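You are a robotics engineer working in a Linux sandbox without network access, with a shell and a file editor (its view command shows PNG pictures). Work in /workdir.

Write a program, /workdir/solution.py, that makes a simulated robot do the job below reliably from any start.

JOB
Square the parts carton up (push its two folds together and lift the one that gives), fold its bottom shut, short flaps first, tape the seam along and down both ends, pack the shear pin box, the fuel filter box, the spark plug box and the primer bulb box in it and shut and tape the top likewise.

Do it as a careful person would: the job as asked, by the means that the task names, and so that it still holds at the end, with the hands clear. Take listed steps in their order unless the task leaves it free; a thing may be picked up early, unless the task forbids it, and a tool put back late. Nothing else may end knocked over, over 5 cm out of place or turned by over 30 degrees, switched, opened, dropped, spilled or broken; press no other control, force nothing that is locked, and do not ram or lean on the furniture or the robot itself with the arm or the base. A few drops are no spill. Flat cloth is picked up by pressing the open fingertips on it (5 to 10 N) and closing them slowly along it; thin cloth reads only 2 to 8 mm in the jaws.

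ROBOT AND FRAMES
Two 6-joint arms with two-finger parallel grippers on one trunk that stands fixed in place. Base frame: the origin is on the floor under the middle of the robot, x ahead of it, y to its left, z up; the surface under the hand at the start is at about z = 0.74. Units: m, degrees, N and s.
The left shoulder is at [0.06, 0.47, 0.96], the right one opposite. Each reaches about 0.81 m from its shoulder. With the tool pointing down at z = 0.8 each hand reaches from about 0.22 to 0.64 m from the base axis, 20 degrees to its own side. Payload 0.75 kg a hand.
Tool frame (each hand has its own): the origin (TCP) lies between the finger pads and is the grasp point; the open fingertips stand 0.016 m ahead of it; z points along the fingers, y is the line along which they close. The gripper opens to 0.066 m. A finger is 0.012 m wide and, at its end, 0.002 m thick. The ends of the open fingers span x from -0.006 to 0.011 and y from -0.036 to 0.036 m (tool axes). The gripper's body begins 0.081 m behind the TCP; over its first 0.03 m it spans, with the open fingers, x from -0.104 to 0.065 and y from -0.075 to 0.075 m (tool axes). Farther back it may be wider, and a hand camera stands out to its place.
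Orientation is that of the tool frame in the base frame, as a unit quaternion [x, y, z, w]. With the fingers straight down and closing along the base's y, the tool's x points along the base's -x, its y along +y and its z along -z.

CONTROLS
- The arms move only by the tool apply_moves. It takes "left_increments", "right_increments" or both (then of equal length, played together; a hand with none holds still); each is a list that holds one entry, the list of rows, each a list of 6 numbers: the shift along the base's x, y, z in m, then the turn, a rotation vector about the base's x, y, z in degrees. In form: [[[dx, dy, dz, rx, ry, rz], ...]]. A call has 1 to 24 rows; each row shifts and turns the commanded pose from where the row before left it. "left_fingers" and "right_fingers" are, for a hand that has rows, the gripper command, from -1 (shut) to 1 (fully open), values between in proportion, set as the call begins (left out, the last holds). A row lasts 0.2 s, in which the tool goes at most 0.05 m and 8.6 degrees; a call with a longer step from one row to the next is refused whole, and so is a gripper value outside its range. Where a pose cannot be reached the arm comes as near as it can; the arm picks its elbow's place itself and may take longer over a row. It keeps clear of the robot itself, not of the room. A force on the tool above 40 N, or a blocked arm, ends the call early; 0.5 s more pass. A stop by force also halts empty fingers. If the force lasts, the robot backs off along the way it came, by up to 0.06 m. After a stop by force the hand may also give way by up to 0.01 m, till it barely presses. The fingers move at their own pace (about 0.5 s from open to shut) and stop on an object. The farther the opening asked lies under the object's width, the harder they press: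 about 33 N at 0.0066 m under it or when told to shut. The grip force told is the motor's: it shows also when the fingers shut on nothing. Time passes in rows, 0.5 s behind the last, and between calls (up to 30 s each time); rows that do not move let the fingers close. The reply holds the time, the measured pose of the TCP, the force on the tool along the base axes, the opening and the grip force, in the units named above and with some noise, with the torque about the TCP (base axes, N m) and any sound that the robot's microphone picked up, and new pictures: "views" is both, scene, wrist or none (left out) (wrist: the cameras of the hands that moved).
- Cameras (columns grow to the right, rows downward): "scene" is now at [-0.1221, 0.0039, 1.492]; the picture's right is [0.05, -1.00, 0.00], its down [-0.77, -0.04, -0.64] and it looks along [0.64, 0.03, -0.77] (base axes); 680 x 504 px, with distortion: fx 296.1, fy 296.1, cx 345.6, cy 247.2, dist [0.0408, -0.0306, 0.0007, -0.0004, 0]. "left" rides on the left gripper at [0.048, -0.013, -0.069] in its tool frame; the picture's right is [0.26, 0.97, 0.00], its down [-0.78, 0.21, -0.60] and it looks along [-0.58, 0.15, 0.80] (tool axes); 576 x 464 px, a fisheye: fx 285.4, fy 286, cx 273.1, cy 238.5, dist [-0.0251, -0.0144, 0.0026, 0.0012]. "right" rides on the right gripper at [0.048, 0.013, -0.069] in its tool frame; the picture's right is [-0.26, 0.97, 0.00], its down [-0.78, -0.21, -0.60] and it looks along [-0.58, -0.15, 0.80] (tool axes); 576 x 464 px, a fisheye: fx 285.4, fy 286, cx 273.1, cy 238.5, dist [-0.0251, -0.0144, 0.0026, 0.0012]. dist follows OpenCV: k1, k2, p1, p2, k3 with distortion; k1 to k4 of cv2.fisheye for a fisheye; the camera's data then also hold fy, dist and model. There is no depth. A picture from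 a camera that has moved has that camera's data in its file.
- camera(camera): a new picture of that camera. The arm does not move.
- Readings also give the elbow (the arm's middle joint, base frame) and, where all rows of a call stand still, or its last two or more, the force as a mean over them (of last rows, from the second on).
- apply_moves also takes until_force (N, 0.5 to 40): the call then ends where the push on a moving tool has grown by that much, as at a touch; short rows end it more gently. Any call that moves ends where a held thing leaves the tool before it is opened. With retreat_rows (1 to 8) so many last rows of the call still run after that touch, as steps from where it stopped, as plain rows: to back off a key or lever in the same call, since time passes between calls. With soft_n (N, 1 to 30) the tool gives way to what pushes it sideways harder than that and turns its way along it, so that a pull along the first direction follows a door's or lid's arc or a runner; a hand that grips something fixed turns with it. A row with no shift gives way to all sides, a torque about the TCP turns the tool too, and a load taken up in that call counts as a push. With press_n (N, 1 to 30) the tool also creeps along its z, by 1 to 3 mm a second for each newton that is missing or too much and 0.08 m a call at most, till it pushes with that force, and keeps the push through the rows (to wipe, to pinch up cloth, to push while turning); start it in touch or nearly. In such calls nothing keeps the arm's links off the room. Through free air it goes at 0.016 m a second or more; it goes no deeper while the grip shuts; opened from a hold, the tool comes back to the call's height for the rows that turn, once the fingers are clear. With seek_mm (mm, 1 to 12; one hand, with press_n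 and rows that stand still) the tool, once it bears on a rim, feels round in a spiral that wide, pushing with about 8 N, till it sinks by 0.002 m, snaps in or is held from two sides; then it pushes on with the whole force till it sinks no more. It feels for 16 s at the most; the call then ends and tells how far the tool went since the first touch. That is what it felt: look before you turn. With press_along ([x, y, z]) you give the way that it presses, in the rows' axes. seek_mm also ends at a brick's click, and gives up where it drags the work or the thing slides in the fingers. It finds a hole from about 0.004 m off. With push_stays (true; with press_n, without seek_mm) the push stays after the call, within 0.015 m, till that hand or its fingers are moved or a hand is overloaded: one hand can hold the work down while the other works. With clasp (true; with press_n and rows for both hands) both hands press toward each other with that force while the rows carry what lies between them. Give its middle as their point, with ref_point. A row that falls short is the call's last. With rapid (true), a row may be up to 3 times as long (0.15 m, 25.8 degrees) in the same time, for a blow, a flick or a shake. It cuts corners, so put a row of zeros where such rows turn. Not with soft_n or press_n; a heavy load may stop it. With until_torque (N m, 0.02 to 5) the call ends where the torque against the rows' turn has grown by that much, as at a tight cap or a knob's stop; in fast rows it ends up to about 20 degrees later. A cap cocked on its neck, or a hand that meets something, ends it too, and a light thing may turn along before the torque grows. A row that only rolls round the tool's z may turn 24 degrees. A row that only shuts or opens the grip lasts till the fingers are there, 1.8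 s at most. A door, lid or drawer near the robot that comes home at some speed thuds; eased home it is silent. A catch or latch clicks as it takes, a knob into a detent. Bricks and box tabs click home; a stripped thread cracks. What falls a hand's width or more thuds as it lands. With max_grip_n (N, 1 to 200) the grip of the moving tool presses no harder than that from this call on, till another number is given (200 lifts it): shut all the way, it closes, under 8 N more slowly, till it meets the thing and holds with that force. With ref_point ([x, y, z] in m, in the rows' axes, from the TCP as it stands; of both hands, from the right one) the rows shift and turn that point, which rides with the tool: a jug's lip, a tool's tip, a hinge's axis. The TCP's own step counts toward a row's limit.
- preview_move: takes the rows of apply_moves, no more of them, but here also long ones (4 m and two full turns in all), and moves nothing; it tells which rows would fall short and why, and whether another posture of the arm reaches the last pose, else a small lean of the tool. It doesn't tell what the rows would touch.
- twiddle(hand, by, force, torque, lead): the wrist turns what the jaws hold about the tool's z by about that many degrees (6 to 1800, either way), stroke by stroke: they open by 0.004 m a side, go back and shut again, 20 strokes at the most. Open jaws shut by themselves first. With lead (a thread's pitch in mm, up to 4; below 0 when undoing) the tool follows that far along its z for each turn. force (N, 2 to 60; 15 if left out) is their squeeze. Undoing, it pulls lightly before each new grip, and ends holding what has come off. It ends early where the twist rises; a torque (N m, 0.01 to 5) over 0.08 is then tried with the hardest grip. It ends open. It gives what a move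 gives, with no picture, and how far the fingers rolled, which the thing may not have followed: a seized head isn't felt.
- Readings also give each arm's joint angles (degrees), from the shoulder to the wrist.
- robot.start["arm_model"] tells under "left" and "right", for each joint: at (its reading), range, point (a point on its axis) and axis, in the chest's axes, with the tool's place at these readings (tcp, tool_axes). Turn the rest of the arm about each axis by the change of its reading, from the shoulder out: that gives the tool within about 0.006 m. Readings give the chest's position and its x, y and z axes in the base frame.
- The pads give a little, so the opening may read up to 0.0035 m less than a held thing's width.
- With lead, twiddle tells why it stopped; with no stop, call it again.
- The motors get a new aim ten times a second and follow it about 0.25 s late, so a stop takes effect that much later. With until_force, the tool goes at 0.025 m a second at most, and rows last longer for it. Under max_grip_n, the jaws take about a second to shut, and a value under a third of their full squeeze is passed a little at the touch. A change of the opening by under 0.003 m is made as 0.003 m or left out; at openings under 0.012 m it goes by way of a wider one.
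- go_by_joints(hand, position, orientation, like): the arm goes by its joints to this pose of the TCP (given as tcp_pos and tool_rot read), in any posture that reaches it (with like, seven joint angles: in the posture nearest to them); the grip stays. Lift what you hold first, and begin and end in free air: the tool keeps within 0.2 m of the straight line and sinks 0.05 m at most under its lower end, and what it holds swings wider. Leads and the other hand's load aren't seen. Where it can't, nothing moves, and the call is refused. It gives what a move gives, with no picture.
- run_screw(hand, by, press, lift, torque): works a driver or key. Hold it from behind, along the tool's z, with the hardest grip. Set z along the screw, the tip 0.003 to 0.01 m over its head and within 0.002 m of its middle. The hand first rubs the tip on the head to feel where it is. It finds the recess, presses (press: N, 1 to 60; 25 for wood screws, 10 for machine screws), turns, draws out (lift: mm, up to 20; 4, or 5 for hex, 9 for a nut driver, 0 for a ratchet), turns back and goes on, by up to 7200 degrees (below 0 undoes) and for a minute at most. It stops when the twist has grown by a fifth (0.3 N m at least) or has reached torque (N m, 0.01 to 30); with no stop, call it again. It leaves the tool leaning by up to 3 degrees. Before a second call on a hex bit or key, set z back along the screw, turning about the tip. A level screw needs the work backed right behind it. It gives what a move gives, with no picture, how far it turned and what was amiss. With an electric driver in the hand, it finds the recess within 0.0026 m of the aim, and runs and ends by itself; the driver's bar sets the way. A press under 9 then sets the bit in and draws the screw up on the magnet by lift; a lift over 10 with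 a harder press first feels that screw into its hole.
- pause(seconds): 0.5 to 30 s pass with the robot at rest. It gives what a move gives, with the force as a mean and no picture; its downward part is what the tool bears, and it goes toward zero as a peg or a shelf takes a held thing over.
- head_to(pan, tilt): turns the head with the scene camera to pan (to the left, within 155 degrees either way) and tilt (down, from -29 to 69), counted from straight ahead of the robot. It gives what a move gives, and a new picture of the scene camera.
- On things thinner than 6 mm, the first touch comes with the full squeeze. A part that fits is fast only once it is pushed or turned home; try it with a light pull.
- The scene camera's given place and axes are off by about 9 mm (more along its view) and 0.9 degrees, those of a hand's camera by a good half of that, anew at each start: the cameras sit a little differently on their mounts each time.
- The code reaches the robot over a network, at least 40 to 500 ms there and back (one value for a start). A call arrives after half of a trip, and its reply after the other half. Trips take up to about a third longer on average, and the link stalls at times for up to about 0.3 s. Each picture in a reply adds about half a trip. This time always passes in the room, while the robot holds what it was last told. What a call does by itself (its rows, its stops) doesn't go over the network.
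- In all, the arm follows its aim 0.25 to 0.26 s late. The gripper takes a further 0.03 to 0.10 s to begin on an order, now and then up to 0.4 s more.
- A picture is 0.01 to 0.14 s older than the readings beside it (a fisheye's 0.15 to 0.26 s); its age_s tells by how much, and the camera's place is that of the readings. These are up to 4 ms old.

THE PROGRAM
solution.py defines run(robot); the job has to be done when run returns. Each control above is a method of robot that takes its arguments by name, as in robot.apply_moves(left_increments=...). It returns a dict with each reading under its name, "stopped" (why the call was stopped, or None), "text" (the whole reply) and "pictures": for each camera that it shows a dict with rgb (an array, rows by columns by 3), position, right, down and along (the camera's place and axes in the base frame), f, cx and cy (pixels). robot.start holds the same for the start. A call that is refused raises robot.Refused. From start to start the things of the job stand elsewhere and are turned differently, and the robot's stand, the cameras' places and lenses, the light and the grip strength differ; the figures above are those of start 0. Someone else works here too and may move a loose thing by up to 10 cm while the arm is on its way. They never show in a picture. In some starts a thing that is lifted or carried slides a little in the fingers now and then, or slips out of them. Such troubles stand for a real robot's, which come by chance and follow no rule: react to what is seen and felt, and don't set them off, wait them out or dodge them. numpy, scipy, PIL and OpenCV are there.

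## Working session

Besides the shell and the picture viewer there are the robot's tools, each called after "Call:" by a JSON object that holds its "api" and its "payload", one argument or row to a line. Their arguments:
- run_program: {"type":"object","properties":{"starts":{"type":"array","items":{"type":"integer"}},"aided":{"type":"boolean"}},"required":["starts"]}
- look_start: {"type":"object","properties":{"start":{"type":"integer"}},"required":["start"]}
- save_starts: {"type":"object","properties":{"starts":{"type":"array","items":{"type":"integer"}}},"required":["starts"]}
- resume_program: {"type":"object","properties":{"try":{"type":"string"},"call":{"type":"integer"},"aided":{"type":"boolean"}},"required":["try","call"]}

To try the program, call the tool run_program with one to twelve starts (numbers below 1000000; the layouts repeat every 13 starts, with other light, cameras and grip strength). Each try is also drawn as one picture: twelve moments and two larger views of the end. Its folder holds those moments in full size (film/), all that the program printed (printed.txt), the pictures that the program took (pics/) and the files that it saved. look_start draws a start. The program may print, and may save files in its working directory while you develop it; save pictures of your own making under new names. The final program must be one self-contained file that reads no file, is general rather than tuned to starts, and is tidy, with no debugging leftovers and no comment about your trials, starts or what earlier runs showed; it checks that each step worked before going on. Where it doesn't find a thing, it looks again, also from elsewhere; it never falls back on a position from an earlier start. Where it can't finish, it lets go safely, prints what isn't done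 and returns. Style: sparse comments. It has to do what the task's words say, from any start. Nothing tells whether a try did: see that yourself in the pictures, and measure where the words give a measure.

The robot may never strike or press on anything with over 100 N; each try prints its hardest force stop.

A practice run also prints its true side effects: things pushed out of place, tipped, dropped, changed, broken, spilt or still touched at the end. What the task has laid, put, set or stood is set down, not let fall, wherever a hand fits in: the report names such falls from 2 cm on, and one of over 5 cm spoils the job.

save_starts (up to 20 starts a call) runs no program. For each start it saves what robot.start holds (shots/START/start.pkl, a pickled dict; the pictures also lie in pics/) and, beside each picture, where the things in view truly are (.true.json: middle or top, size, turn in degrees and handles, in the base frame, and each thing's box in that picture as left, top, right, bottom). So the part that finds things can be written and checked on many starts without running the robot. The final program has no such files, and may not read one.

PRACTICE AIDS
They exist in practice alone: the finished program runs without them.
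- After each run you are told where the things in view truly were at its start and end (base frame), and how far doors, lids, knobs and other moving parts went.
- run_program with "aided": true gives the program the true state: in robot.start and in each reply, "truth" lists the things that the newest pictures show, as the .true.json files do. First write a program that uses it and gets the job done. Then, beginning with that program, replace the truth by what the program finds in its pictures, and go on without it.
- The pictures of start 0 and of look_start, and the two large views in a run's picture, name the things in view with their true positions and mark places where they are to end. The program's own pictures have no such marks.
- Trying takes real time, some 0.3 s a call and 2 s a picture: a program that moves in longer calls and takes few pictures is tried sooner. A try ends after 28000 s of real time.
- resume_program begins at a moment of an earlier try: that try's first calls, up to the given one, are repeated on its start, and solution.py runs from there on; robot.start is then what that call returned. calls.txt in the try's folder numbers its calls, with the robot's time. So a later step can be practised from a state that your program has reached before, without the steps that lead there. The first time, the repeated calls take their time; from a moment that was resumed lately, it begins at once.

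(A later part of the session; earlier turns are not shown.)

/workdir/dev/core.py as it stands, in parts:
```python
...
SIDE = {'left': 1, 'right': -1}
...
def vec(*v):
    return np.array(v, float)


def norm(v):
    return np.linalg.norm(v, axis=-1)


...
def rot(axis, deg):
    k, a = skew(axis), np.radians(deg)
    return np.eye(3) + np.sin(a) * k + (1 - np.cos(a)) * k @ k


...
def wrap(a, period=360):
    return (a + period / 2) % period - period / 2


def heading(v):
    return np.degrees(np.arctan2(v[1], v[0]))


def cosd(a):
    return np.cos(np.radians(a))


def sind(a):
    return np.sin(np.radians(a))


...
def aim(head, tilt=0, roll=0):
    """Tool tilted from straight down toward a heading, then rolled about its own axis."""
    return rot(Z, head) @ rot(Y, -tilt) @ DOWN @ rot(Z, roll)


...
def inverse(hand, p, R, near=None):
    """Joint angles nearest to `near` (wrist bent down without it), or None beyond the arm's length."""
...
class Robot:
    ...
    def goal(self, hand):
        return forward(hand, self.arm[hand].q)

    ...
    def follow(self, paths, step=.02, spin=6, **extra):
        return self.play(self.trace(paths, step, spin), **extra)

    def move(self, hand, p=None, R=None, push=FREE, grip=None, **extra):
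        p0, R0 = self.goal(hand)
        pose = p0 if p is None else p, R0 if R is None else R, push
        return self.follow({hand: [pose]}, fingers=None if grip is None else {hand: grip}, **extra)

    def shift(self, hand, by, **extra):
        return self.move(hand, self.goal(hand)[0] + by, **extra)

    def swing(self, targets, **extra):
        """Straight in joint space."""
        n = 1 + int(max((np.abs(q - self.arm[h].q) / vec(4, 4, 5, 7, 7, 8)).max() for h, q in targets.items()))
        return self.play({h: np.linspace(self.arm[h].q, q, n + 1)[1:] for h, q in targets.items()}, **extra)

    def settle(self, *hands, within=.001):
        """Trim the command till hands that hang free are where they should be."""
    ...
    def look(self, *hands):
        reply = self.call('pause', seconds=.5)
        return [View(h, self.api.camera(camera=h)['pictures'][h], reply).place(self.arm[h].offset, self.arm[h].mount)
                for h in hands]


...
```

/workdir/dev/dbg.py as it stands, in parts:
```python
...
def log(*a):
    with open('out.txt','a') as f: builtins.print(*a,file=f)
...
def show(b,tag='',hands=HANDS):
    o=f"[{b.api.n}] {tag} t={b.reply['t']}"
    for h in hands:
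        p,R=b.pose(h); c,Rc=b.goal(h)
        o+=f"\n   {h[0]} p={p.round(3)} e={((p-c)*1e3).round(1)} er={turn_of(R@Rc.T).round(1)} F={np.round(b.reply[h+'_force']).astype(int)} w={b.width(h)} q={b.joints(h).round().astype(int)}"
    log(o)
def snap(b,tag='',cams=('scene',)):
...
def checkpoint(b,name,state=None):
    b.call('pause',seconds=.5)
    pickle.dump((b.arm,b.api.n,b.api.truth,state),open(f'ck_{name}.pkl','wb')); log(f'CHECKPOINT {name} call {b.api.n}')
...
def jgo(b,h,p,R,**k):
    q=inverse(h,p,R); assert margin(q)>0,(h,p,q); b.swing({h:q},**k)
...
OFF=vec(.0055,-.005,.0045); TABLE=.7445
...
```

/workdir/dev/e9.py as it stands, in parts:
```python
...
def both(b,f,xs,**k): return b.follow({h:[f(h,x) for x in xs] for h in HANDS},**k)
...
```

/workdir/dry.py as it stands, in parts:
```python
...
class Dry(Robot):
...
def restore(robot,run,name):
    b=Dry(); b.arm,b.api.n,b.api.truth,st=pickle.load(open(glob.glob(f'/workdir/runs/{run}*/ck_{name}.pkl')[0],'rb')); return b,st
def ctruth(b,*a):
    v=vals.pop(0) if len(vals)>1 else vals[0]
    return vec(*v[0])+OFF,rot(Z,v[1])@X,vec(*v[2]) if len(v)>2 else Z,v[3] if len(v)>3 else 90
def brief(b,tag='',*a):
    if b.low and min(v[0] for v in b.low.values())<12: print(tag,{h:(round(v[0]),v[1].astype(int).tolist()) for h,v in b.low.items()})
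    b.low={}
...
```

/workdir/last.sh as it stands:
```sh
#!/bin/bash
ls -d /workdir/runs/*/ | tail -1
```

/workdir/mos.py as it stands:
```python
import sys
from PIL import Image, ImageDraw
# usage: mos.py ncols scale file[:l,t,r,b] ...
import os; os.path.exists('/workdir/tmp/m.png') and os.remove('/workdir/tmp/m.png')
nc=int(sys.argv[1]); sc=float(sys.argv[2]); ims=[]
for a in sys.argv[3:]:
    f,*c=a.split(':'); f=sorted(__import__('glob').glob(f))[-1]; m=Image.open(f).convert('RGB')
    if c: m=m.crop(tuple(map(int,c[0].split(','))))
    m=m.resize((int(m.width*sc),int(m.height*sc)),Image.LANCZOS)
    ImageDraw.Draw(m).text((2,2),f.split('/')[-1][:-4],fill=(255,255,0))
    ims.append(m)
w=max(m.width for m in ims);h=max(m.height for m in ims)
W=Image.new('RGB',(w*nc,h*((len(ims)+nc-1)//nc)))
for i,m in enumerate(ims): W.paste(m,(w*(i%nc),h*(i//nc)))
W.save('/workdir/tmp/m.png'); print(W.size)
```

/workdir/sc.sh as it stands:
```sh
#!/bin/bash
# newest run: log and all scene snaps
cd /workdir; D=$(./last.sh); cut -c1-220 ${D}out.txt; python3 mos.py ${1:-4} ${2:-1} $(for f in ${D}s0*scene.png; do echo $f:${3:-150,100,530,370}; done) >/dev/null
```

```bash
cd /workdir; for f in e4 e9 e10 e11 e14 e15 e16 e17 e18; do echo "#### $f"; cat dev/$f.py; done; ls runs | tail -5; cat solution.py
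```

```text
#### e4
from dbg import *
import dbg
OFF=vec(.0055,-.005,.0045)
def carry(b,h,name,to):
    for k in range(3):
        t=b.api.truth[name]; c=np.array(t['centre'])+OFF; hd=-SIDE[h]*30; hd=hd+wrap(t['yaw']-hd,180)
        R=aim(hd); jgo(b,h,c+Z*.1,R,fingers={h:1}); b.move(h,c+Z*.04); b.settle(h); b.look(h); log(name,t['centre'],b.api.truth[name]['centre'],b.api.truth[name]['yaw'])
        if norm(np.array(b.api.truth[name]['centre'])+OFF-c)<.003: break
    b.move(h,vec(c[0],c[1],.766)); brief(b,'at',[h])
    b.move(h,grip=-1,max_grip_n=12,hold=14); brief(b,'grip',[h]); b.shift(h,Z*.06)
    b.move(h,vec(*to,.82)); b.move(h,vec(*to,.767)); b.move(h,grip=1,hold=3,max_grip_n=200); b.shift(h,Z*.12)
def run(robot):
    b,_=restore(robot,'009','cal')
    carry(b,'right','shear pin box',(.55,-.25)); carry(b,'left','spark plug box',(.5,.32))
    checkpoint(b,'clear')
    c=vec(.347,-.041,.74)+OFF; RL,RR=aim(-90,45),aim(90,30)
    tcp=lambda tip,R: tip-R@vec(-.006,0,.016)
    l=c+Y*.17+Z*(.012*sind(45)+.002); r=c-Y*.17+Z*(.012*sind(30)+.002)
    b.swing({'left':inverse('left',tcp(l,RL)+vec(0,.02,.08),RL),'right':inverse('right',tcp(r,RR)+vec(0,-.02,.08),RR)})
    b.follow({'left':[(tcp(l,RL)+vec(0,.012,.005),RL)],'right':[(tcp(r,RR)+vec(0,-.012,.005),RR)]}); b.settle(*HANDS); brief(b,'above')
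    b.follow({'left':[(tcp(l,RL)+vec(0,.004,.0),RL)],'right':[(tcp(r,RR)+vec(0,-.004,.0),RR)]},step=.005); brief(b,'down')
    b.follow({'left':[(tcp(l,RL)+vec(0,-.008,.0),RL)],'right':[(tcp(r,RR)+vec(0,.008,.0),RR)]},step=.005); brief(b,'push'); snap(b,'push',('scene','left','right'))
    for a in (6,12,20,30,45,60,75,90):
        p=r+Y*(.14*(1-cosd(a))+.008)+Z*(.14*(sind(a)-sind(2))-.01*a/90)
        b.move('right',tcp(p,RR),step=.005); brief(b,f'a{a}'); snap(b,f'a{a}')
    checkpoint(b,'sq')
    b.shift('right',vec(0,-.03,0),step=.005); snap(b,'rel1'); b.shift('right',vec(0,-.06,0),step=.005); snap(b,'rel2'); b.call('pause',seconds=10); snap(b,'rel3')
#### e9
from e6 import *
T0=(vec(-.1991,.0324,-.0006),frame(-Z,-X))
def both(b,f,xs,**k): return b.follow({h:[f(h,x) for x in xs] for h in HANDS},**k)
def yaw90(b,h,c,a,to,yaw):
    top=c[2]+.048+.07; y0=heading(a); s=SIDE[h]
    def pose(t,up=0):
        a=rot(Z,y0+(yaw-y0)*t)@X; m=np.cross(Z,a); p=c+(to-c)*t
        return vec(p[0],p[1],top-.014+up)+.072*m,aim(heading(s*a),40)
    b.swing({h:inverse(h,*pose(0,.06))},fingers={h:.5})
    b.move(h,*pose(0)); b.settle(h); b.move(h,grip=-1,hold=4)
    b.follow({h:[pose(t,.012) for t in np.linspace(0,1,13)]},hold=0); b.move(h,*pose(1)); show(b,'yawed',[h])
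    b.move(h,grip=.3,hold=4); b.move(h,*pose(1,.06))
def longs(b,c,a,rim):
    a=a*np.sign(a[0])
    m=np.cross(Z,a); out={'left':m,'right':-m}; R={'left':aim(heading(-m),55),'right':aim(heading(m),45)}
    def pose(h,ang,r=.04,off=0):
        d=-out[h]*sind(ang)+Z*cosd(ang); nrm=out[h]*cosd(ang)+Z*sind(ang)
        return at(vec(c[0],c[1],rim)+out[h]*.072+d*r+nrm*(.003+off)-a*.02*SIDE[h],R[h],TIP)
    both(b,lambda h,x:(b.goal(h)[0]+out[h]*.08,b.goal(h)[1]),[0],hold=0)
    b.swing({h:inverse(h,*pose(h,0,.06,.05)) for h in HANDS},fingers={h:1 for h in HANDS})
    both(b,lambda h,x:pose(h,0,.045,.012),[0]); b.settle(*HANDS); snap(b,'pre')
    for aa in ((0,15,30,45),(60,75),(90,),(100,)):
        both(b,pose,aa,step=.006); brief(b,f'l{aa[-1]}'); snap(b,f'l{aa[-1]}')
    both(b,pose,(90,75,60,45,30,15),step=.008); snap(b,'back')
    both(b,pose,(30,45,60,75,90,97),step=.008)
    p=vec(c[0],c[1],rim+.004)-a*.04
    b.follow({'left':[at(p+m*.025+Z*.006,R['left'],TIP),at(p-m*.012+Z*.006,R['left'],TIP),at(p-m*.012-Z*.006,R['left'],TIP)]},step=.006); brief(b,'across'); snap(b,'across')
    b.follow({'right':[pose('right',90,.04,.03),pose('right',0,.1,.1)]}); brief(b,'held'); snap(b,'held',('scene','left'))
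def getgun(b,c,yaw):
    h='right'; G=rot(Z,yaw); p=c+G@vec(-.058,-.018,0); R=aim(yaw)
    jgo(b,h,p+Z*.12,R,fingers={h:1}); b.move(h,p+Z*.03); b.settle(h); b.move(h,p,step=.01); b.move(h,grip=-1,hold=4); brief(b,'grip',[h]); b.shift(h,Z*.2)
def run(robot):
    b,_=restore(robot,'026','shorts')
    c,a,n,al=ctruth(b,'c')
    b.shift('left',Y*.1); yaw90(b,'right',c,a,vec(.37,-.06,0),-180)
    c,a,n,al=ctruth(b,'c'); checkpoint(b,'yawed')
    longs(b,c,a,c[2]+.048); c,a,n,al=ctruth(b,'c'); checkpoint(b,'held')
    getgun(b,vec(.445,-.406,.769)+OFF,10)
    jgo(b,'right',*gunpose(T0,vec(.53,-.2,.98),180,-90)); show(b); snap(b,'gun',('scene','right')); checkpoint(b,'gun',(c,a))
#### e10
from e9 import *
def shorts2(b,c,a,rim,end=167,fresh=True):
    out={'left':-a,'right':a}; R={h:aim(heading(-out[h]),15,SIDE[h]*90) for h in HANDS}
    def pose(h,ang,r=.042,off=0):
        d=-out[h]*sind(ang)+Z*cosd(ang); nrm=out[h]*cosd(ang)+Z*sind(ang)
        p=vec(c[0],c[1],rim-.004)+out[h]*.102+d*r+nrm*(.003+off)
        y=R[h][:,1]; return at(p,R[h],vec(0,.034*np.sign(y@-out[h]),.016))
    if fresh:
        b.swing({h:inverse(h,*pose(h,0,.1,.02)) for h in HANDS},fingers={h:1 for h in HANDS})
        both(b,lambda h,x:pose(h,0,.045,.015),[0]); b.settle(*HANDS); both(b,pose,(0,15,30,45,60),step=.008,hold=0)
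    else: both(b,lambda h,x:pose(h,60,off=.01),[0]); b.settle(*HANDS)
    both(b,pose,(75,90,105,120,135,145,155,end),step=.008); brief(b,f's{end}'); snap(b,f's{end}')
    both(b,pose,(150,135,120,105,90,70),step=.008,hold=0)
    b.follow({h:[(b.goal(h)[0]+Z*.08+out[h]*.03,R[h])] for h in HANDS})
def run(robot):
    b,_=restore(robot,'026','shorts')
    c,a,n,al=ctruth(b,'c'); shorts2(b,c,a,c[2]+.048,fresh=False)
    c,a,n,al=ctruth(b,'c')
    b.shift('left',Y*.1); yaw90(b,'right',c,a,vec(.37,-.06,0),-180)
    c,a,n,al=ctruth(b,'c'); checkpoint(b,'yawed')
    longs(b,c,a,c[2]+.048); c,a,n,al=ctruth(b,'c'); checkpoint(b,'held')
    getgun(b,vec(.445,-.406,.769)+OFF,10)
    jgo(b,'right',*gunpose(T0,vec(.53,-.2,.98),180,-90)); show(b); snap(b,'gun',('scene','right')); checkpoint(b,'gun',(c,a))
#### e11
from e10 import *
ROLLER=vec(.141,-.05,0); GRIP=vec(-.058,-.018,0)
HEAD=np.array([ROLLER+vec(.0125*cosd(a),.0125*sind(a),w) for a in range(0,360,20) for w in(-.029,.026)])
def gframe(hd,phi):
    d=rot(Z,hd)[:,0]; u=cosd(phi)*d+sind(phi)*Z; w=np.cross(Z,d); return np.column_stack([u,np.cross(w,u),w])
def gpose(r,G): return r+G@(GRIP-ROLLER),G@DOWN
def raise_gun(b,c,yaw):
    h='right'; G0=rot(Z,yaw); r0=c+G0@ROLLER; p,R=gpose(r0,G0)
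    jgo(b,h,p+Z*.12,R,fingers={h:1}); b.move(h,p+Z*.03); b.settle(h); b.move(h,p,step=.01); b.move(h,grip=-1,hold=4); brief(b,'grip',[h])
    w=turn_of(gframe(180,-125)@G0.T)
    def pose(t):
        G=turn(w*t)@G0; return gpose(vec(r0[0],r0[1],TABLE+.002*min(1,4*t)-((HEAD-ROLLER)@G[2]).min()),G)
    b.follow({h:[pose(t) for t in np.linspace(0,1,16)]}); brief(b,'stood',[h]); gtruth(b,'stood'); b.shift(h,Z*.2)
def gtruth(b,tag,cams=('scene',)):
    t=snap(b,tag,cams)
    if t and 'red tape gun' in t:
        t=t['red tape gun']; p,R=b.pose('right'); log('      gun in tool',((np.array(t['centre'])+OFF-p)@R*1e3).round(),((np.array(t.get('handles',[[0,0,0]])[0])+OFF-p)@R*1e3).round(),t['tilt'])
def run(robot):
    b,_=restore(robot,'030','held'); h='right'
    c,a,n,al=ctruth(b,'c'); a=a*np.sign(a[0]); hd=heading(-a); top=vec(c[0],c[1],c[2]+.050)
    raise_gun(b,vec(.445,-.406,.769)+OFF,10)
    P=lambda s,z,phi: gpose(top+a*s+Z*z,gframe(hd,phi)); L=.104+.0125
    b.move(h,*P(L+.02,.05,-80)); b.settle(h); gtruth(b,'above',('scene','right')); checkpoint(b,'gun',(top,a))
    b.move(h,*P(L+.015,-.05,-75)); b.settle(h); brief(b,'down')
    for s,z,phi in ((L,-.05,-75),(L-.01,-.05,-75),(L-.02,-.05,-75),(L-.02,-.025,-75),(L-.015,.003,-75),(L-.02,.008,-75),(.08,.006,-80),(.05,.006,-80)):
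        b.move(h,*P(s,z,phi),step=.006); brief(b,f'{s:.3f} {z}'); gtruth(b,f's{s*1e3:.0f}z{z*1e3:.0f}',('scene','right'))
    checkpoint(b,'top',(top,a))
#### e14
from e11 import *
def run(robot):
    b,(top,a)=restore(robot,'034','gun'); h='right'; hd=heading(-a); m=np.cross(Z,a); L=.104; r=.0125
    b.arm[h].load=4,vec(-.08,.018,0); off=vec(0,0)
    def P(s,z,phi,fs=0,fz=0):
        c=top+a*(s+off[0])+Z*(z+off[1]); p,R=gpose(c,gframe(hd,phi)); return p,R,wrench(fs*a+fz*Z,c-p)
    RL=aim(heading(-m),55)
    def H(lat,f,up=0):
        p,R=at(top-a*.04+m*lat+Z*(.004+up),RL,TIP); return p,R,wrench(-f*Z,R@TIP)
    def go(tag,*poses,**k):
        b.follow({h:list(poses)},step=.006,spin=3,**k); p,R=b.pose(h); x=p+R@DOWN.T@(ROLLER-GRIP)-top; brief(b,f'{tag} roller {(vec(x@a,x@m,x[2])*1e3).round()}'); gtruth(b,tag)
        return vec(x@a,x[2])
    b.move('left',*H(-.012,15)); brief(b,'press')
    b.move(h,*P(L+r+.012,-.035,-100)); b.settle(h)
    off[0]=go('land',P(L+r,-.035,-100),P(L+r,-.035,-100,-5.5))[0]-L-r
    go('up',P(L+r,-.035,-100,-5.5,1),P(L+r,.018,-100,-5.5,2),P(L+r-.005,.035,-100,-3,1))
    off[1]=go('over',P(L-.018,.035,-100,-2),P(L-.018,r+.006,-100,-2),P(L-.018,r+.004,-100,-2,-5))[1]-r
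    off[1]=go('on',P(L-.018,r,-100,-2,-7),P(.05,r,-90,-2,-7))[1]-r
    ctruth(b,'on'); checkpoint(b,'on',(top,a,off))
    b.move(h,*P(.05,r,-90,0,-7))
    b.follow({'left':[H(-.012,0),H(-.012,0,.008),H(.048,0,.008),H(.048,0),H(.048,18)]},step=.008); brief(b,'aside')
    off[1]=go('top',P(-.04,r,-88,-2,-7),P(-L+.005,r,-92,-2,-7))[1]-r; ctruth(b,'top'); checkpoint(b,'top',(top,a,off))
    go('corner',P(-L+.005,r,-110,0,-3),P(-L,r,-125,0,-3),P(-L-.7*r,.7*r,-132,2,-4),P(-L-r,0,-135,5,-2))
    go('down',P(-L-r,-.055,-140,6,-2)); ctruth(b,'down')
    go('cut',P(-L-r,-.055,-120,6))
    go('off',P(-L-r,-.055,-120),P(-L-r-.025,-.05,-118),P(-L-r-.025,.03,-115))
    b.move(h,*gpose(vec(.33,-.3,.97),gframe(180,-100))); b.move('left',*H(.05,0,.01)); b.shift('left',vec(0,.1,.1)); ctruth(b,'end')
    checkpoint(b,'taped',(top,a))
    jgo(b,'left',vec(.52,.12,.95),aim(-110,50)); b.move('left',vec(.54,.08,.86)); snap(b,'far',('left',))
#### e15
from e11 import *
def run(robot):
    b,(top,a,off)=restore(robot,'040','top'); h='right'; hd=heading(-a); m=np.cross(Z,a); L=.104; r=.0125
    def P(s,z,phi,fs=0,fz=0):
        c=top+a*(s+off[0])+Z*(z+off[1]); p,R=gpose(c,gframe(hd,phi)); return p,R,wrench(fs*a+fz*Z,c-p)
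    RL=aim(heading(-m),55)
    def H(lat,f,up=0):
        p,R=at(top-a*.04+m*lat+Z*(.004+up),RL,TIP); return p,R,wrench(-f*Z,R@TIP)
    def go(tag,*poses,**k):
        b.follow({h:list(poses)},step=.006,spin=3,**k); p,R=b.pose(h); x=p+R@DOWN.T@(ROLLER-GRIP)-top; brief(b,f'{tag} roller {(vec(x@a,x@m,x[2])*1e3).round()}'); gtruth(b,tag)
        return vec(x@a,x[2])
    go('lean',P(-.075,r,-105,0,-4),P(-.09,r,-120,0,-4))
    go('corner',P(-L,r,-132,-1,-5),P(-L-r,r-.002,-142,-2,-3),P(-L-r-.008,0,-152,0,-1),P(-L-r-.006,-.008,-160,0,-1))
    for k in range(2): off[0]=go('feel',P(-L-r,-.008,-160,6,0))[0]+L+r
    go('down',P(-L-r,-.035,-160,7,-1)); go('down',P(-L-r,-.062,-160,7,-1)); checkpoint(b,'down',(top,a,off))
    for phi in (-148,-140,-132,-124): go('cut',P(-L-r,-.062,phi,5))
    go('off',P(-L-r,-.06,-125),P(-L-r-.025,-.05,-122),P(-L-r-.025,.03,-115))
    b.move(h,*gpose(vec(.33,-.3,.97),gframe(180,-100))); b.move('left',*H(.05,0,.01)); b.shift('left',vec(0,.1,.1)); ctruth(b,'end')
    checkpoint(b,'taped',(top,a))
    jgo(b,'left',vec(.52,.12,.95),aim(-110,50)); b.move('left',vec(.54,.08,.86)); snap(b,'far',('left',))
#### e16
from e15 import *
def lay_gun(b,c,yaw):
    h='right'; G0=rot(Z,yaw); r0=c+G0@ROLLER; w=turn_of(gframe(180,-125)@G0.T)
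    def pose(t,up=0):
        G=turn(w*t)@G0; return gpose(vec(r0[0],r0[1],TABLE+up+.008*min(1,4*t)-((HEAD-ROLLER)@G[2]).min()),G)
    b.move(h,*pose(1,.2)); b.move(h,*pose(1,.01)); brief(b,'over',[h])
    b.follow({h:[pose(t) for t in np.linspace(1,0,16)]},hold=0); b.arm[h].load=0,vec(0,0,0); b.move(h,*pose(0)); brief(b,'laid',[h]); gtruth(b,'laid')
    b.move(h,grip=1,hold=4); b.shift(h,Z*.12); t=snap(b,'gun')['red tape gun']; log(t['centre'],t['yaw'])
def flip(b,c,a,to,yaw):
    a=a*np.sign(a[0]); y0=heading(a)
    def pose(h,t,f=0,gap=0,up=0):
        Q=rot(Z,y0+(yaw-y0)*t); m=Q@Y*SIDE[h]; mid=c+(to-c)*t; ang=180*t
        low=max(.104*sind(ang)+.118*cosd(ang),.104*sind(ang)-.05*cosd(ang))
        mid[2]=TABLE+low+up; T=Q@rot(Y,-ang)
        R=T@aim(-90*SIDE[h],90-20*cosd(ang)*1,180)
        p,R=at(mid+m*(.074+gap+.002),R,TIP); return p,R,wrench(-f*m,R@TIP)
    return pose
def run(robot):
    b,(top,a,off)=restore(robot,'042','down'); h='right'; hd=heading(-a); m=np.cross(Z,a); L=.104; r=.0125
    def P(s,z,phi,fs=0,fz=0):
        c=top+a*(s+off[0])+Z*(z+off[1]); p,R=gpose(c,gframe(hd,phi)); return p,R,wrench(fs*a+fz*Z,c-p)
    def go(tag,*poses,**k):
        b.follow({h:list(poses)},step=.006,spin=3,**k); p,R=b.pose(h); x=p+R@DOWN.T@(ROLLER-GRIP)-top; brief(b,f'{tag} roller {(vec(x@a,x@m,x[2])*1e3).round()}',[h])
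    for z,phi in ((-.05,-145),(-.045,-135),(-.042,-128),(-.04,-120)): go('cut',P(-L-r,z,phi,5))
    go('off',P(-L-r,-.04,-125),P(-L-r-.025,-.035,-122),P(-L-r-.025,.04,-115))
    lay_gun(b,vec(.445,-.406,.769)+OFF,10)
    b.move('left',b.goal('left')[0]+Z*.01); b.shift('left',vec(0,.1,.1)); ctruth(b,'end'); checkpoint(b,'free')
if __name__=='__main__':
    for sense in (1,-1):
      for roll in (0,180):
        for h in HANDS:
            q=None; Q=[]
            for t in np.linspace(0,1,7):
                ang=180*t; m=Y*SIDE[h]; R=rot(Y,sense*ang)@aim(-90*SIDE[h],90-20*cosd(ang),roll)
                p,R=at(vec(.39,-.08,TABLE+max(.104*sind(ang)+.118*cosd(ang),.104*sind(ang)-.05*cosd(ang)))+m*.076,R,TIP)
                q=inverse(h,p,R,q); Q.append(q)
            print(sense,roll,h,[x.round().astype(int).tolist() for x in Q[::2]])
#### e17
from e16 import *
def flip(b,c,a,to,yaw,f=11):
    a=a*np.sign(a[0]); y0=heading(a); half=[.074]
    def pose(h,t,f=0,gap=0,up=0):
        Q=rot(Z,y0+(yaw-y0)*t); m=Q@Y*SIDE[h]; mid=c+(to-c)*t; ang=180*t; T=Q@rot(Y,-ang)
        mid[2]=TABLE+up+.104*sind(ang)+max(.118*cosd(ang),-.05*cosd(ang))
        p,R=at(mid+T@Z*.01+m*(half[0]+gap),T@aim(-90*SIDE[h],90+22*t,180)); return p,R,wrench(-f*m,R@EDGE)
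    b.swing({h:inverse(h,*pose(h,0,0,.05,.1)[:2]) for h in HANDS},fingers={h:1 for h in HANDS})
    both(b,lambda h,x:pose(h,0,0,.012),[0]); b.settle(*HANDS); both(b,lambda h,x:pose(h,0,x),[0,f],step=.006); brief(b,'clasp')
    half[0]=norm(np.subtract(*[b.pose(h)[0]+b.pose(h)[1]@EDGE for h in HANDS]))/2; log(half); both(b,lambda h,x:pose(h,0,x),[f]); show(b,'clasp'); log(b.reply['left_wrist_torque'],b.reply['right_wrist_torque'])
    both(b,lambda h,x:pose(h,0,f,0,.02),[0]); ctruth(b,'lift')
    for ts in ((0,.25),(.25,.5),(.5,.75),(.75,1)):
        both(b,lambda h,t:pose(h,t,f,0,.02),np.linspace(*ts,9)[1:]); brief(b,f't{ts[1]}'); ctruth(b,f't{ts[1]}')
    both(b,lambda h,x:pose(h,1,f,0,0),[0],step=.005); brief(b,'down')
    b.follow({h:[pose(h,1),pose(h,1,0,.04,.01)] for h in HANDS},step=.01)
    b.follow({h:[pose(h,1,0,.07,.18)] for h in HANDS})
def splay(b,c,a,rim):
    a=a*np.sign(a[0]); m=np.cross(Z,a); out={'left':m,'right':-m}; R={h:aim(heading(-out[h]),20,90) for h in HANDS}
    def pose(h,ang,r=.045,off=0):
        d=out[h]*sind(ang)+Z*cosd(ang); nrm=-out[h]*cosd(ang)+Z*sind(ang)
        p=vec(c[0],c[1],rim)+out[h]*.072+d*r+nrm*(.003+off)
        return at(p,R[h],vec(0,.034*np.sign(R[h][:,1]@-out[h]),.016))
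    b.swing({h:inverse(h,*pose(h,0,.11,.015)) for h in HANDS},fingers={h:1 for h in HANDS})
    both(b,lambda h,x:pose(h,0,.045,.012),[0]); b.settle(*HANDS); show(b,'pre'); snap(b,'pre')
    for aa in ((0,15,30,45),(60,75,90),(105,115)):
        both(b,pose,aa,step=.008); brief(b,f'p{aa[-1]}'); ctruth(b,f'p{aa[-1]}')
    both(b,pose,(100,85,70,55),step=.008); b.follow({h:[(b.goal(h)[0]+Z*.1,R[h])] for h in HANDS}); ctruth(b,'splayed')
def run(robot):
    b,_=restore(robot,'043','free')
    c,a,n,al=ctruth(b,'c'); flip(b,c,a,vec(.415,-.11,0),0)
    c,a,n,al=ctruth(b,'flipped'); checkpoint(b,'flipped')
    splay(b,c,a,c[2]+.048); checkpoint(b,'splayed')
#### e18
from e17 import *
def run(robot):
    b,_=restore(robot,'043','free')
    for name,f,grip,tilt,diag in (('hard',16,1,70,0),('shut',8,-1,70,0),('level',8,1,88,0),('steep',8,1,45,0),('corner',8,1,80,1)):
        c,a,n,al=ctruth(b,'c'); a=a*np.sign(a[0]); m=np.cross(Z,a)
        def pose(h,f=0,gap=0,up=0):
            s=SIDE[h]
            if diag:
                o=unit(m-a)*s; p=c+s*(.074*m-.104*a)+o*(gap-.033); w=-unit(.074*m-.104*a*.67)*s
            else: o=m*s; p=c+o*(.075+gap); w=-o
            p,R=at(p+Z*up,aim(heading(-o),tilt,180),TIP); return p,R,wrench(f*w,R@TIP)
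        b.swing({h:inverse(h,*pose(h,0,.06,.08)[:2]) for h in HANDS},fingers={h:grip for h in HANDS})
        both(b,lambda h,x:pose(h,0,.05),[0]); both(b,lambda h,x:pose(h,0,.012),[0]); b.settle(*HANDS); both(b,lambda h,x:pose(h,x),[0,f],step=.006); brief(b,name)
        both(b,lambda h,x:pose(h,f,0,.02),[0],step=.005); brief(b,'lift'); ctruth(b,name); b.call('pause',seconds=4); ctruth(b,name)
        both(b,lambda h,x:pose(h,x),[f,0],step=.005); both(b,lambda h,x:pose(h,0,.06,x),[0,.08])
043_start0
044_start0
045_start0
046_start0
047_start0
import sys; sys.path.insert(0,'/workdir/dev')
from e17 import run
```

```bash
cd /workdir
cat > dev/e19.py <<'E'
from e17 import *
BOX={'shear pin box':(.066,.044,.024),'fuel filter box':(.075,.04,.036),'spark plug box':(.09,.026,.026),'primer bulb box':(.052,.036,.032)}
def grip(w): return 2*w/.066-1
def boxes(b,c,a,cams):
    T=snap(b,'boxes',cams); m=np.cross(Z,a)
    for n in BOX:
        if n in T:
            d=np.array(T[n]['centre'])+OFF-c
            if norm(d[:2])<.1: log('      ',n[:5],(vec(d@a,d@m,d[2]+c[2]-TABLE)*1e3).round(),'yaw',T[n].get('yaw'),'tilt',T[n].get('tilt'))
def pack(b,h,name,c,a,s,lat,floor):
    L,W,H=BOX[name]; m=np.cross(Z,a); g=H-.012+.016
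    for k in range(3):
        t=b.api.truth[name]; p=np.array(t['centre'])+OFF; hd=-SIDE[h]*30; hd=hd+wrap(t['yaw']-hd,180)
        R=aim(hd); jgo(b,h,p+Z*.12,R,fingers={h:1}); b.move(h,p+Z*.05); b.settle(h); b.look(h)
        if norm(np.array(b.api.truth[name]['centre'])+OFF-p)<.003: break
    b.move(h,vec(p[0],p[1],TABLE+g)); b.settle(h)
    b.move(h,grip=-1,max_grip_n=12,hold=12); brief(b,'grip',[h]); b.shift(h,Z*.17,hold=0)
    R=aim(heading(-SIDE[h]*m),6); q=c+a*s+m*lat; q[2]=TABLE+floor+g
    b.move(h,vec(q[0],q[1],TABLE+.18+g),R); b.move(h,q+Z*.05); b.settle(h); b.move(h,q+Z*.003,step=.01); brief(b,'in',[h]); snap(b,'in')
    b.move(h,grip=grip(W+.007),hold=4,max_grip_n=200); b.move(h,q+Z*.16); boxes(b,c,a,(h,)); b.move(h,vec(.36,SIDE[h]*.28,.97),aim(-SIDE[h]*40,10))
def shorts3(b,c,a,rim,end=167,lean=35):
    m=np.cross(Z,a); out={'left':-a,'right':a}
    R={}
    for h in HANDS:
        R0=aim(heading(-SIDE[h]*m),lean); R[h]=rot(np.cross(Z,out[h]),15)@R0
    def pose(h,ang,r=.042,off=0):
        d=-out[h]*sind(ang)+Z*cosd(ang); nrm=out[h]*cosd(ang)+Z*sind(ang)
        p=vec(c[0],c[1],rim-.004)+out[h]*.102+d*r+nrm*(.003+off)
        y=R[h][:,1]; return at(p,R[h],vec(0,.034*np.sign(y@-out[h]),.016))
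    b.swing({h:inverse(h,*pose(h,0,.11,.02)) for h in HANDS},fingers={h:1 for h in HANDS})
    both(b,lambda h,x:pose(h,0,.045,.015),[0]); b.settle(*HANDS); show(b,'pre'); snap(b,'pre')
    both(b,pose,(0,15,30,45,60,75,90),step=.008); brief(b,'s90'); snap(b,'s90')
    both(b,pose,(105,120,135,145,155,end),step=.008); brief(b,f's{end}'); snap(b,f's{end}')
    both(b,pose,(150,135,120,105,90,70),step=.008,hold=0)
    b.follow({h:[(b.goal(h)[0]+Z*.08+m*SIDE[h]*.05,R[h])] for h in HANDS})
def run(robot):
    b,_=restore(robot,'047','splayed')
    c,a,n,al=ctruth(b,'c'); a=a*np.sign(a[0])
    b.follow({h:[(vec(.36,SIDE[h]*.28,.97),aim(-SIDE[h]*40,10))] for h in HANDS})
    pack(b,'right','shear pin box',c,a,-.026,.03,.008)
    pack(b,'left','fuel filter box',c,a,.022,.024,.008)
    pack(b,'left','spark plug box',c,a,.015,.019,.044)
    pack(b,'right','primer bulb box',c,a,-.027,-.038,.008)
    c,a,n,al=ctruth(b,'packed'); a=a*np.sign(a[0]); checkpoint(b,'packed')
    shorts3(b,c,a,c[2]+.048); c,a,n,al=ctruth(b,'shorts'); checkpoint(b,'shorts')
E
sed -i 's/from e[0-9a-z]* import/from e19 import/' solution.py; cat dry.py
```

```text
"""dry.py eN c=(..) a=(..) ... : runs dev/eN.run with a robot that only checks reach; ctruth returns successive given values"""
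import sys,pickle,glob,types; sys.path.insert(0,'/workdir/dev')
import dbg,core
from dbg import *
vals=[eval(a) for a in sys.argv[2:]]
class Dry(Robot):
    def __init__(s): s.reply={'stopped':None,'t':0,'left_force':[0]*3,'right_force':[0]*3}; s.api=types.SimpleNamespace(n=0,truth={}); s.low={}
    def call(s,name,**k): return s.reply
    def pose(s,h): return s.goal(h)
    def joints(s,h): return s.arm[h].q
    def width(s,h): return 0
    def play(s,tr,*a,**k):
        for h,t in tr.items():
            for q in t:
                q=q[:6]
                m=min(margin(q),q[2]-20,abs(q[4])+5)
                if m<s.low.get(h,(99,))[0]: s.low[h]=(m,q.round())
        return Robot.play(s,tr,*a,**k)
def restore(robot,run,name):
    b=Dry(); b.arm,b.api.n,b.api.truth,st=pickle.load(open(glob.glob(f'/workdir/runs/{run}*/ck_{name}.pkl')[0],'rb')); return b,st
def ctruth(b,*a):
    v=vals.pop(0) if len(vals)>1 else vals[0]
    return vec(*v[0])+OFF,rot(Z,v[1])@X,vec(*v[2]) if len(v)>2 else Z,v[3] if len(v)>3 else 90
def brief(b,tag='',*a):
    if b.low and min(v[0] for v in b.low.values())<12: print(tag,{h:(round(v[0]),v[1].astype(int).tolist()) for h,v in b.low.items()})
    b.low={}
dbg.restore=restore; dbg.ctruth=ctruth; dbg.brief=dbg.show=dbg.snap=dbg.checkpoint=brief; dbg.log=lambda *a:None
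__import__(sys.argv[1]).run(None); print('dry ok')
```

Call:
{"api": "resume_program", "payload": {
  "try": "047_start0",
  "call": 312,
  "aided": true
}}

```text
start 0: the program crashed; ended at 604 s after 35 calls; force stops 0; side effects: parcel filter is still touched; picture: runs/048_start0/film.png
truly, at the start (base frame, m): shear pin box middle [0.334, -0.263, 0.752], turned -90.0 degrees; parts carton inside top [0.304, 0.028, 0.813], turned -89.0 degrees; fuel filter box middle [0.548, 0.179, 0.758], turned 134.0 degrees; spark plug box middle [0.325, 0.206, 0.753], turned 172.0 degrees; primer bulb box middle [0.612, -0.16, 0.756], turned -104.0 degrees; parts carton back wall middle [0.348, -0.111, 0.751], turned to 178.0 degrees (shut 90.0, open 0.0); parts carton back bottom flap middle [0.264, -0.112, 0.751], turned to 0.0 degrees (shut 90.0, open 0.0); parts carton back top flap middle [0.431, -0.11, 0.751], turned to 0.0 degrees (shut 90.0, open 0.0); parts carton left wall middle [0.346, 0.059, 0.748], turned to 2.0 degrees (shut 90.0, open 0.0); parts carton left bottom flap middle [0.266, 0.058, 0.748], turned to 0.0 degrees (shut 90.0, open 0.0); parts carton front bottom flap middle [0.262, 0.028, 0.742], turned to 0.0 degrees (shut 90.0, open 0.0); parts carton front top flap middle [0.43, 0.03, 0.742], turned to 0.0 degrees (shut 90.0, open 0.0); parts carton left top flap middle [0.426, 0.06, 0.748], turned to 0.0 degrees (shut 90.0, open 0.0); red tape gun middle [0.445, -0.406, 0.769], turned 10.0 degrees
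truly, at the end (base frame, m): parts carton middle [0.384, -0.021, 0.79], turned 5.0 degrees; shear pin box middle [0.373, -0.068, 0.758], turned -86.0 degrees; parts carton inside top [0.391, -0.092, 0.748], turned 5.0 degrees; fuel filter box middle [0.548, 0.178, 0.758], turned 135.0 degrees; spark plug box middle [0.496, 0.326, 0.753], turned 172.0 degrees; primer bulb box middle [0.612, -0.16, 0.756], turned -104.0 degrees; parts carton back top flap middle [0.405, -0.192, 0.859], turned to -54.2 degrees (shut 90.0, open 0.0); parts carton left top flap middle [0.292, -0.101, 0.87], turned to -0.0 degrees (shut 90.0, open 0.0); parts carton back wall middle [0.402, -0.164, 0.79], turned to 92.2 degrees (shut 90.0, open 0.0); parts carton front top flap middle [0.382, 0.007, 0.861], turned to -50.7 degrees (shut 90.0, open 0.0); parts carton right top flap middle [0.495, -0.083, 0.87], turned to 0.0 degrees (shut 90.0, open 0.0); parts carton left wall middle [0.292, -0.101, 0.79], turned to 87.8 degrees (shut 90.0, open 0.0); red tape gun middle [0.453, -0.406, 0.769], turned 11.0 degrees; parts carton right wall middle [0.495, -0.083, 0.79], turned to 87.8 degrees (shut 90.0, open 0.0); parts carton back bottom flap middle [0.399, -0.128, 0.742], turned to 90.3 degrees (shut 90.0, open 0.0); parts carton right bottom flap middle [0.459, -0.087, 0.746], turned to 89.9 degrees (shut 90.0, open 0.0)
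truly, parts that move: parts carton back wall turns from 90 (shut) to 0 (open) degrees: 178 at the start, 92.2 to 178 on the way, 92.2 at the end; parts carton back bottom flap turns from 90 (shut) to 0 (open) degrees: 0 at the start, 0 to 90.3 on the way, 90.3 at the end; parts carton back top flap turns from 90 (shut) to 0 (open) degrees: 0 at the start, -103.9 to 0.8 on the way, -54.2 at the end; parts carton left wall turns from 90 (shut) to 0 (open) degrees: 2 at the start, 2 to 87.8 on the way, 87.8 at the end; parts carton left bottom flap turns from 90 (shut) to 0 (open) degrees: 0 at the start, 0 to 89.9 on the way, 89.9 at the end; parts carton front bottom flap turns from 90 (shut) to 0 (open) degrees: 0 at the start, 0 to 90.3 on the way, 90.3 at the end; parts carton front top flap turns from 90 (shut) to 0 (open) degrees: 0 at the start, -99.1 to 1 on the way, -50.7 at the end; parts carton left top flap turns from 90 (shut) to 0 (open) degrees: 0 at the start, 0 to 0 on the way, -0 at the end
Traceback (most recent call last):
  File "/workdir/dev/e19.py", line 41, in run
    pack(b,'left','fuel filter box',c,a,.022,.024,.008)
    ~~~~^^^^^^^^^^^^^^^^^^^^^^^^^^^^^^^^^^^^^^^^^^^^^^^
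  File "/workdir/dev/e19.py", line 17, in pack
    b.move(h,grip=-1,max_grip_n=12,hold=12); brief(b,'grip',[h]); b.shift(h,Z*.17,hold=0)
                                                                  ~~~~~~~^^^^^^^^^^^^^^^^
  File "/workdir/dev/core.py", line 314, in shift
    return self.move(hand, self.goal(hand)[0] + by, **extra)
           ~~~~~~~~~^^^^^^^^^^^^^^^^^^^^^^^^^^^^^^^^^^^^^^^^
  File "/workdir/dev/core.py", line 311, in move
    return self.follow({hand: [pose]}, fingers=None if grip is None else {hand: grip}, **extra)
           ~~~~~~~~~~~^^^^^^^^^^^^^^^^^^^^^^^^^^^^^^^^^^^^^^^^^^^^^^^^^^^^^^^^^^^^^^^^^^^^^^^^^
  File "/workdir/dev/core.py", line 306, in follow
    return self.play(self.trace(paths, step, spin), **extra)
                     ~~~~~~~~~~^^^^^^^^^^^^^^^^^^^
  File "/workdir/dev/core.py", line 301, in trace
    raise Failed(f'the {h} hand does not reach {np.round(p0 + t * d, 3)}')
core.Failed: the left hand does not reach [0.554 0.174 0.954]
```

```bash
cd /workdir; ./sc.sh
```

```text
   [313] c bbf=90 btf=-54 bw=92 fbf=90 ftf=-51 lw=88 rbf=90 rw=88
      carton [ 397 -100  790] a [1.   0.04 0.  ] n [ 0.  0. -1.] al 87.8
[323] grip r [ 552 -250  767] e[ 0 -3 -5] F[-6 -3 -3] w44
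[330] in r [376 -76 785] e[1 1 2] F[-1  0 -2] w44
   [331] in bbf=90 btf=-54 bw=92 fbf=90 ftf=-51 lw=88 rbf=90 rw=88
   [334] boxes bbf=90 btf=-54 bw=92 fbf=90 ftf=-51 lbf=90 lw=88 rw=88
       shear [-23.  33.  18.] yaw -86.0 tilt 6
[347] grip l [554 174 783] e[ 0  0 -2] F[14 -9  4] w39
```

```bash
cd /workdir; python3 mos.py 3 2 runs/048_start0/s0313_c_scene.png:270,150,500,370 runs/048_start0/s0331_in_scene.png:270,150,500,370 runs/048_start0/s0334_boxes_right.png:100,60,330,280
```

```text
(1380, 440)
```

View /workdir/tmp/m.png

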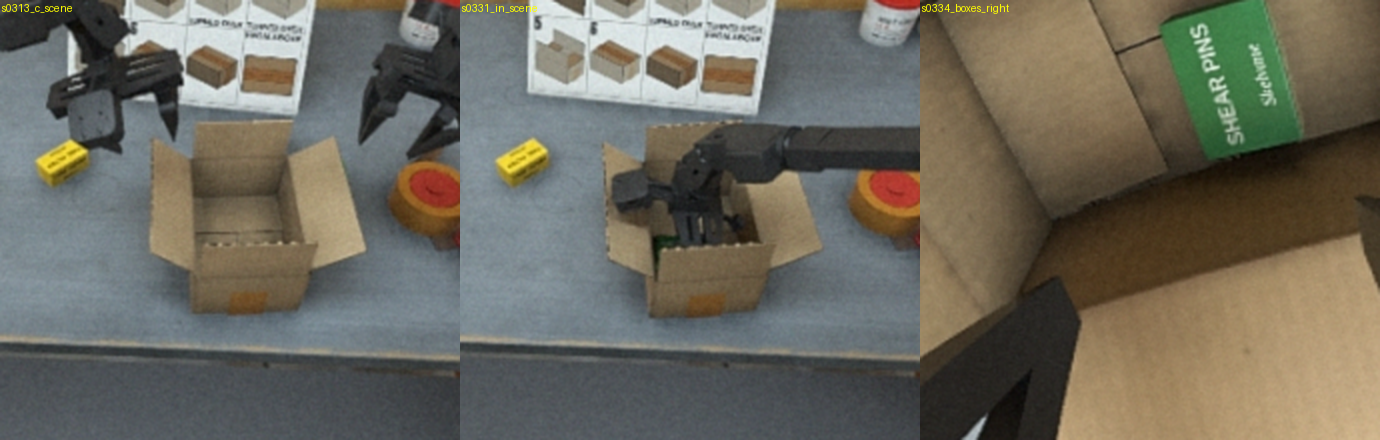

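```bash
cd /workdir; python3 - <<'E'
s=open('dev/e19.py').read()
s=s.replace("""def pack(b,h,name,c,a,s,lat,floor):
    L,W,H=BOX[name]; m=np.cross(Z,a); g=H-.012+.016
""","""def pack(b,h,name,s,lat,floor,tilt):
    c,a,n,al=ctruth(b,'c'); a=a*np.sign(a[0])
    L,W,H=BOX[name]; m=np.cross(Z,a); g=H-.012+.016
""")
s=s.replace("""b.shift(h,Z*.17,hold=0)
    R=aim(heading(-SIDE[h]*m),6); q=c+a*s+m*lat; q[2]=TABLE+floor+g
    b.move(h,vec(q[0],q[1],TABLE+.18+g),R); b.move(h,q+Z*.05); b.settle(h); b.move(h,q+Z*.003,step=.01); brief(b,'in',[h]); snap(b,'in')
    b.move(h,grip=grip(W+.007),hold=4,max_grip_n=200); b.move(h,q+Z*.16)""","""b.shift(h,Z*.06,hold=0)
    R=rot(m,-np.sign(s)*-1*np.clip((abs(s)-.016)/.0014,0,9))@aim(heading(-SIDE[h]*m),tilt); q=c+a*s+m*lat; q[2]=TABLE+floor+g
    log((R[:,2]@a).round(2),s)
    b.move(h,vec(q[0],q[1]+SIDE[h]*.2,TABLE+.18+g),aim(heading(-SIDE[h]*m),20),hold=0)
    b.move(h,vec(q[0],q[1],TABLE+.18+g),aim(heading(-SIDE[h]*m),20),hold=0); b.move(h,q+Z*.1,R); b.settle(h); b.move(h,q+Z*.003,step=.01); brief(b,'in',[h]); ctruth(b,'in')
    b.move(h,grip=grip(W+.007),hold=4,max_grip_n=200); b.move(h,q+Z*.1,hold=0); b.move(h,q+Z*.17,aim(heading(-SIDE[h]*m),20))""")
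s=s.replace("rot(m,-np.sign(s)*-1*np.clip","rot(m,-np.sign(s)*np.clip")
s=s.replace("""    pack(b,'right','shear pin box',c,a,-.026,.03,.008)
    pack(b,'left','fuel filter box',c,a,.022,.024,.008)
    pack(b,'left','spark plug box',c,a,.015,.019,.044)
    pack(b,'right','primer bulb box',c,a,-.027,-.038,.008)
""","""    pack(b,'right','shear pin box',-.026,.028,.008,10)
    pack(b,'left','fuel filter box',.022,.024,.008,0)
    pack(b,'left','spark plug box',.015,.018,.044,0)
    pack(b,'right','primer bulb box',-.027,-.037,.008,0)
""")
open('dev/e19.py','w').write(s)
E
sed -i 's/def snap(b,tag=.., *cams/&/' dev/dbg.py; python3 - <<'E'
s=open('/workdir/dry.py').read()
s=s.replace("dbg.log=lambda *a:None","dbg.log=lambda *a:None\ndbg.snap=lambda b,*a:(brief(b,*a),{})[1]; Dry.look=lambda *a:None")
open('/workdir/dry.py','w').write(s)
E
python3 dry.py e19 "((.397,-.1,.79),2)"
```

```text
grip {'right': (52, [45, 18, 88, 15, 60, -49]), 'left': (12, [31, 58, 48, 0, 74, -15])}Traceback (most recent call last):
  File "/workdir/dry.py", line 29, in <module>
    __import__(sys.argv[1]).run(None); print('dry ok')
    ~~~~~~~~~~~~~~~~~~~~~~~~~~~^^^^^^
  File "/workdir/dev/e19.py", line 44, in run
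    pack(b,'left','fuel filter box',.022,.024,.008,0)
    ~~~~^^^^^^^^^^^^^^^^^^^^^^^^^^^^^^^^^^^^^^^^^^^^^
  File "/workdir/dev/e19.py", line 22, in pack
    b.move(h,vec(q[0],q[1],TABLE+.18+g),aim(heading(-SIDE[h]*m),20),hold=0); b.move(h,q+Z*.1,R); b.settle(h); b.move(h,q+Z*.003,step=.01); brief(b,'in',[h]); ctruth(b,'in')
    ~~~~~~^^^^^^^^^^^^^^^^^^^^^^^^^^^^^^^^^^^^^^^^^^^^^^^^^^^^^^^^^^^^^^^^^
  File "/workdir/dev/core.py", line 311, in move
    return self.follow({hand: [pose]}, fingers=None if grip is None else {hand: grip}, **extra)
           ~~~~~~~~~~~^^^^^^^^^^^^^^^^^^^^^^^^^^^^^^^^^^^^^^^^^^^^^^^^^^^^^^^^^^^^^^^^^^^^^^^^^
  File "/workdir/dev/core.py", line 306, in follow
    return self.play(self.trace(paths, step, spin), **extra)
                     ~~~~~~~~~~^^^^^^^^^^^^^^^^^^^
  File "/workdir/dev/core.py", line 301, in trace
    raise Failed(f'the {h} hand does not reach {np.round(p0 + t * d, 3)}')
core.Failed: the left hand does not reach [ 0.424 -0.06   0.965]
```

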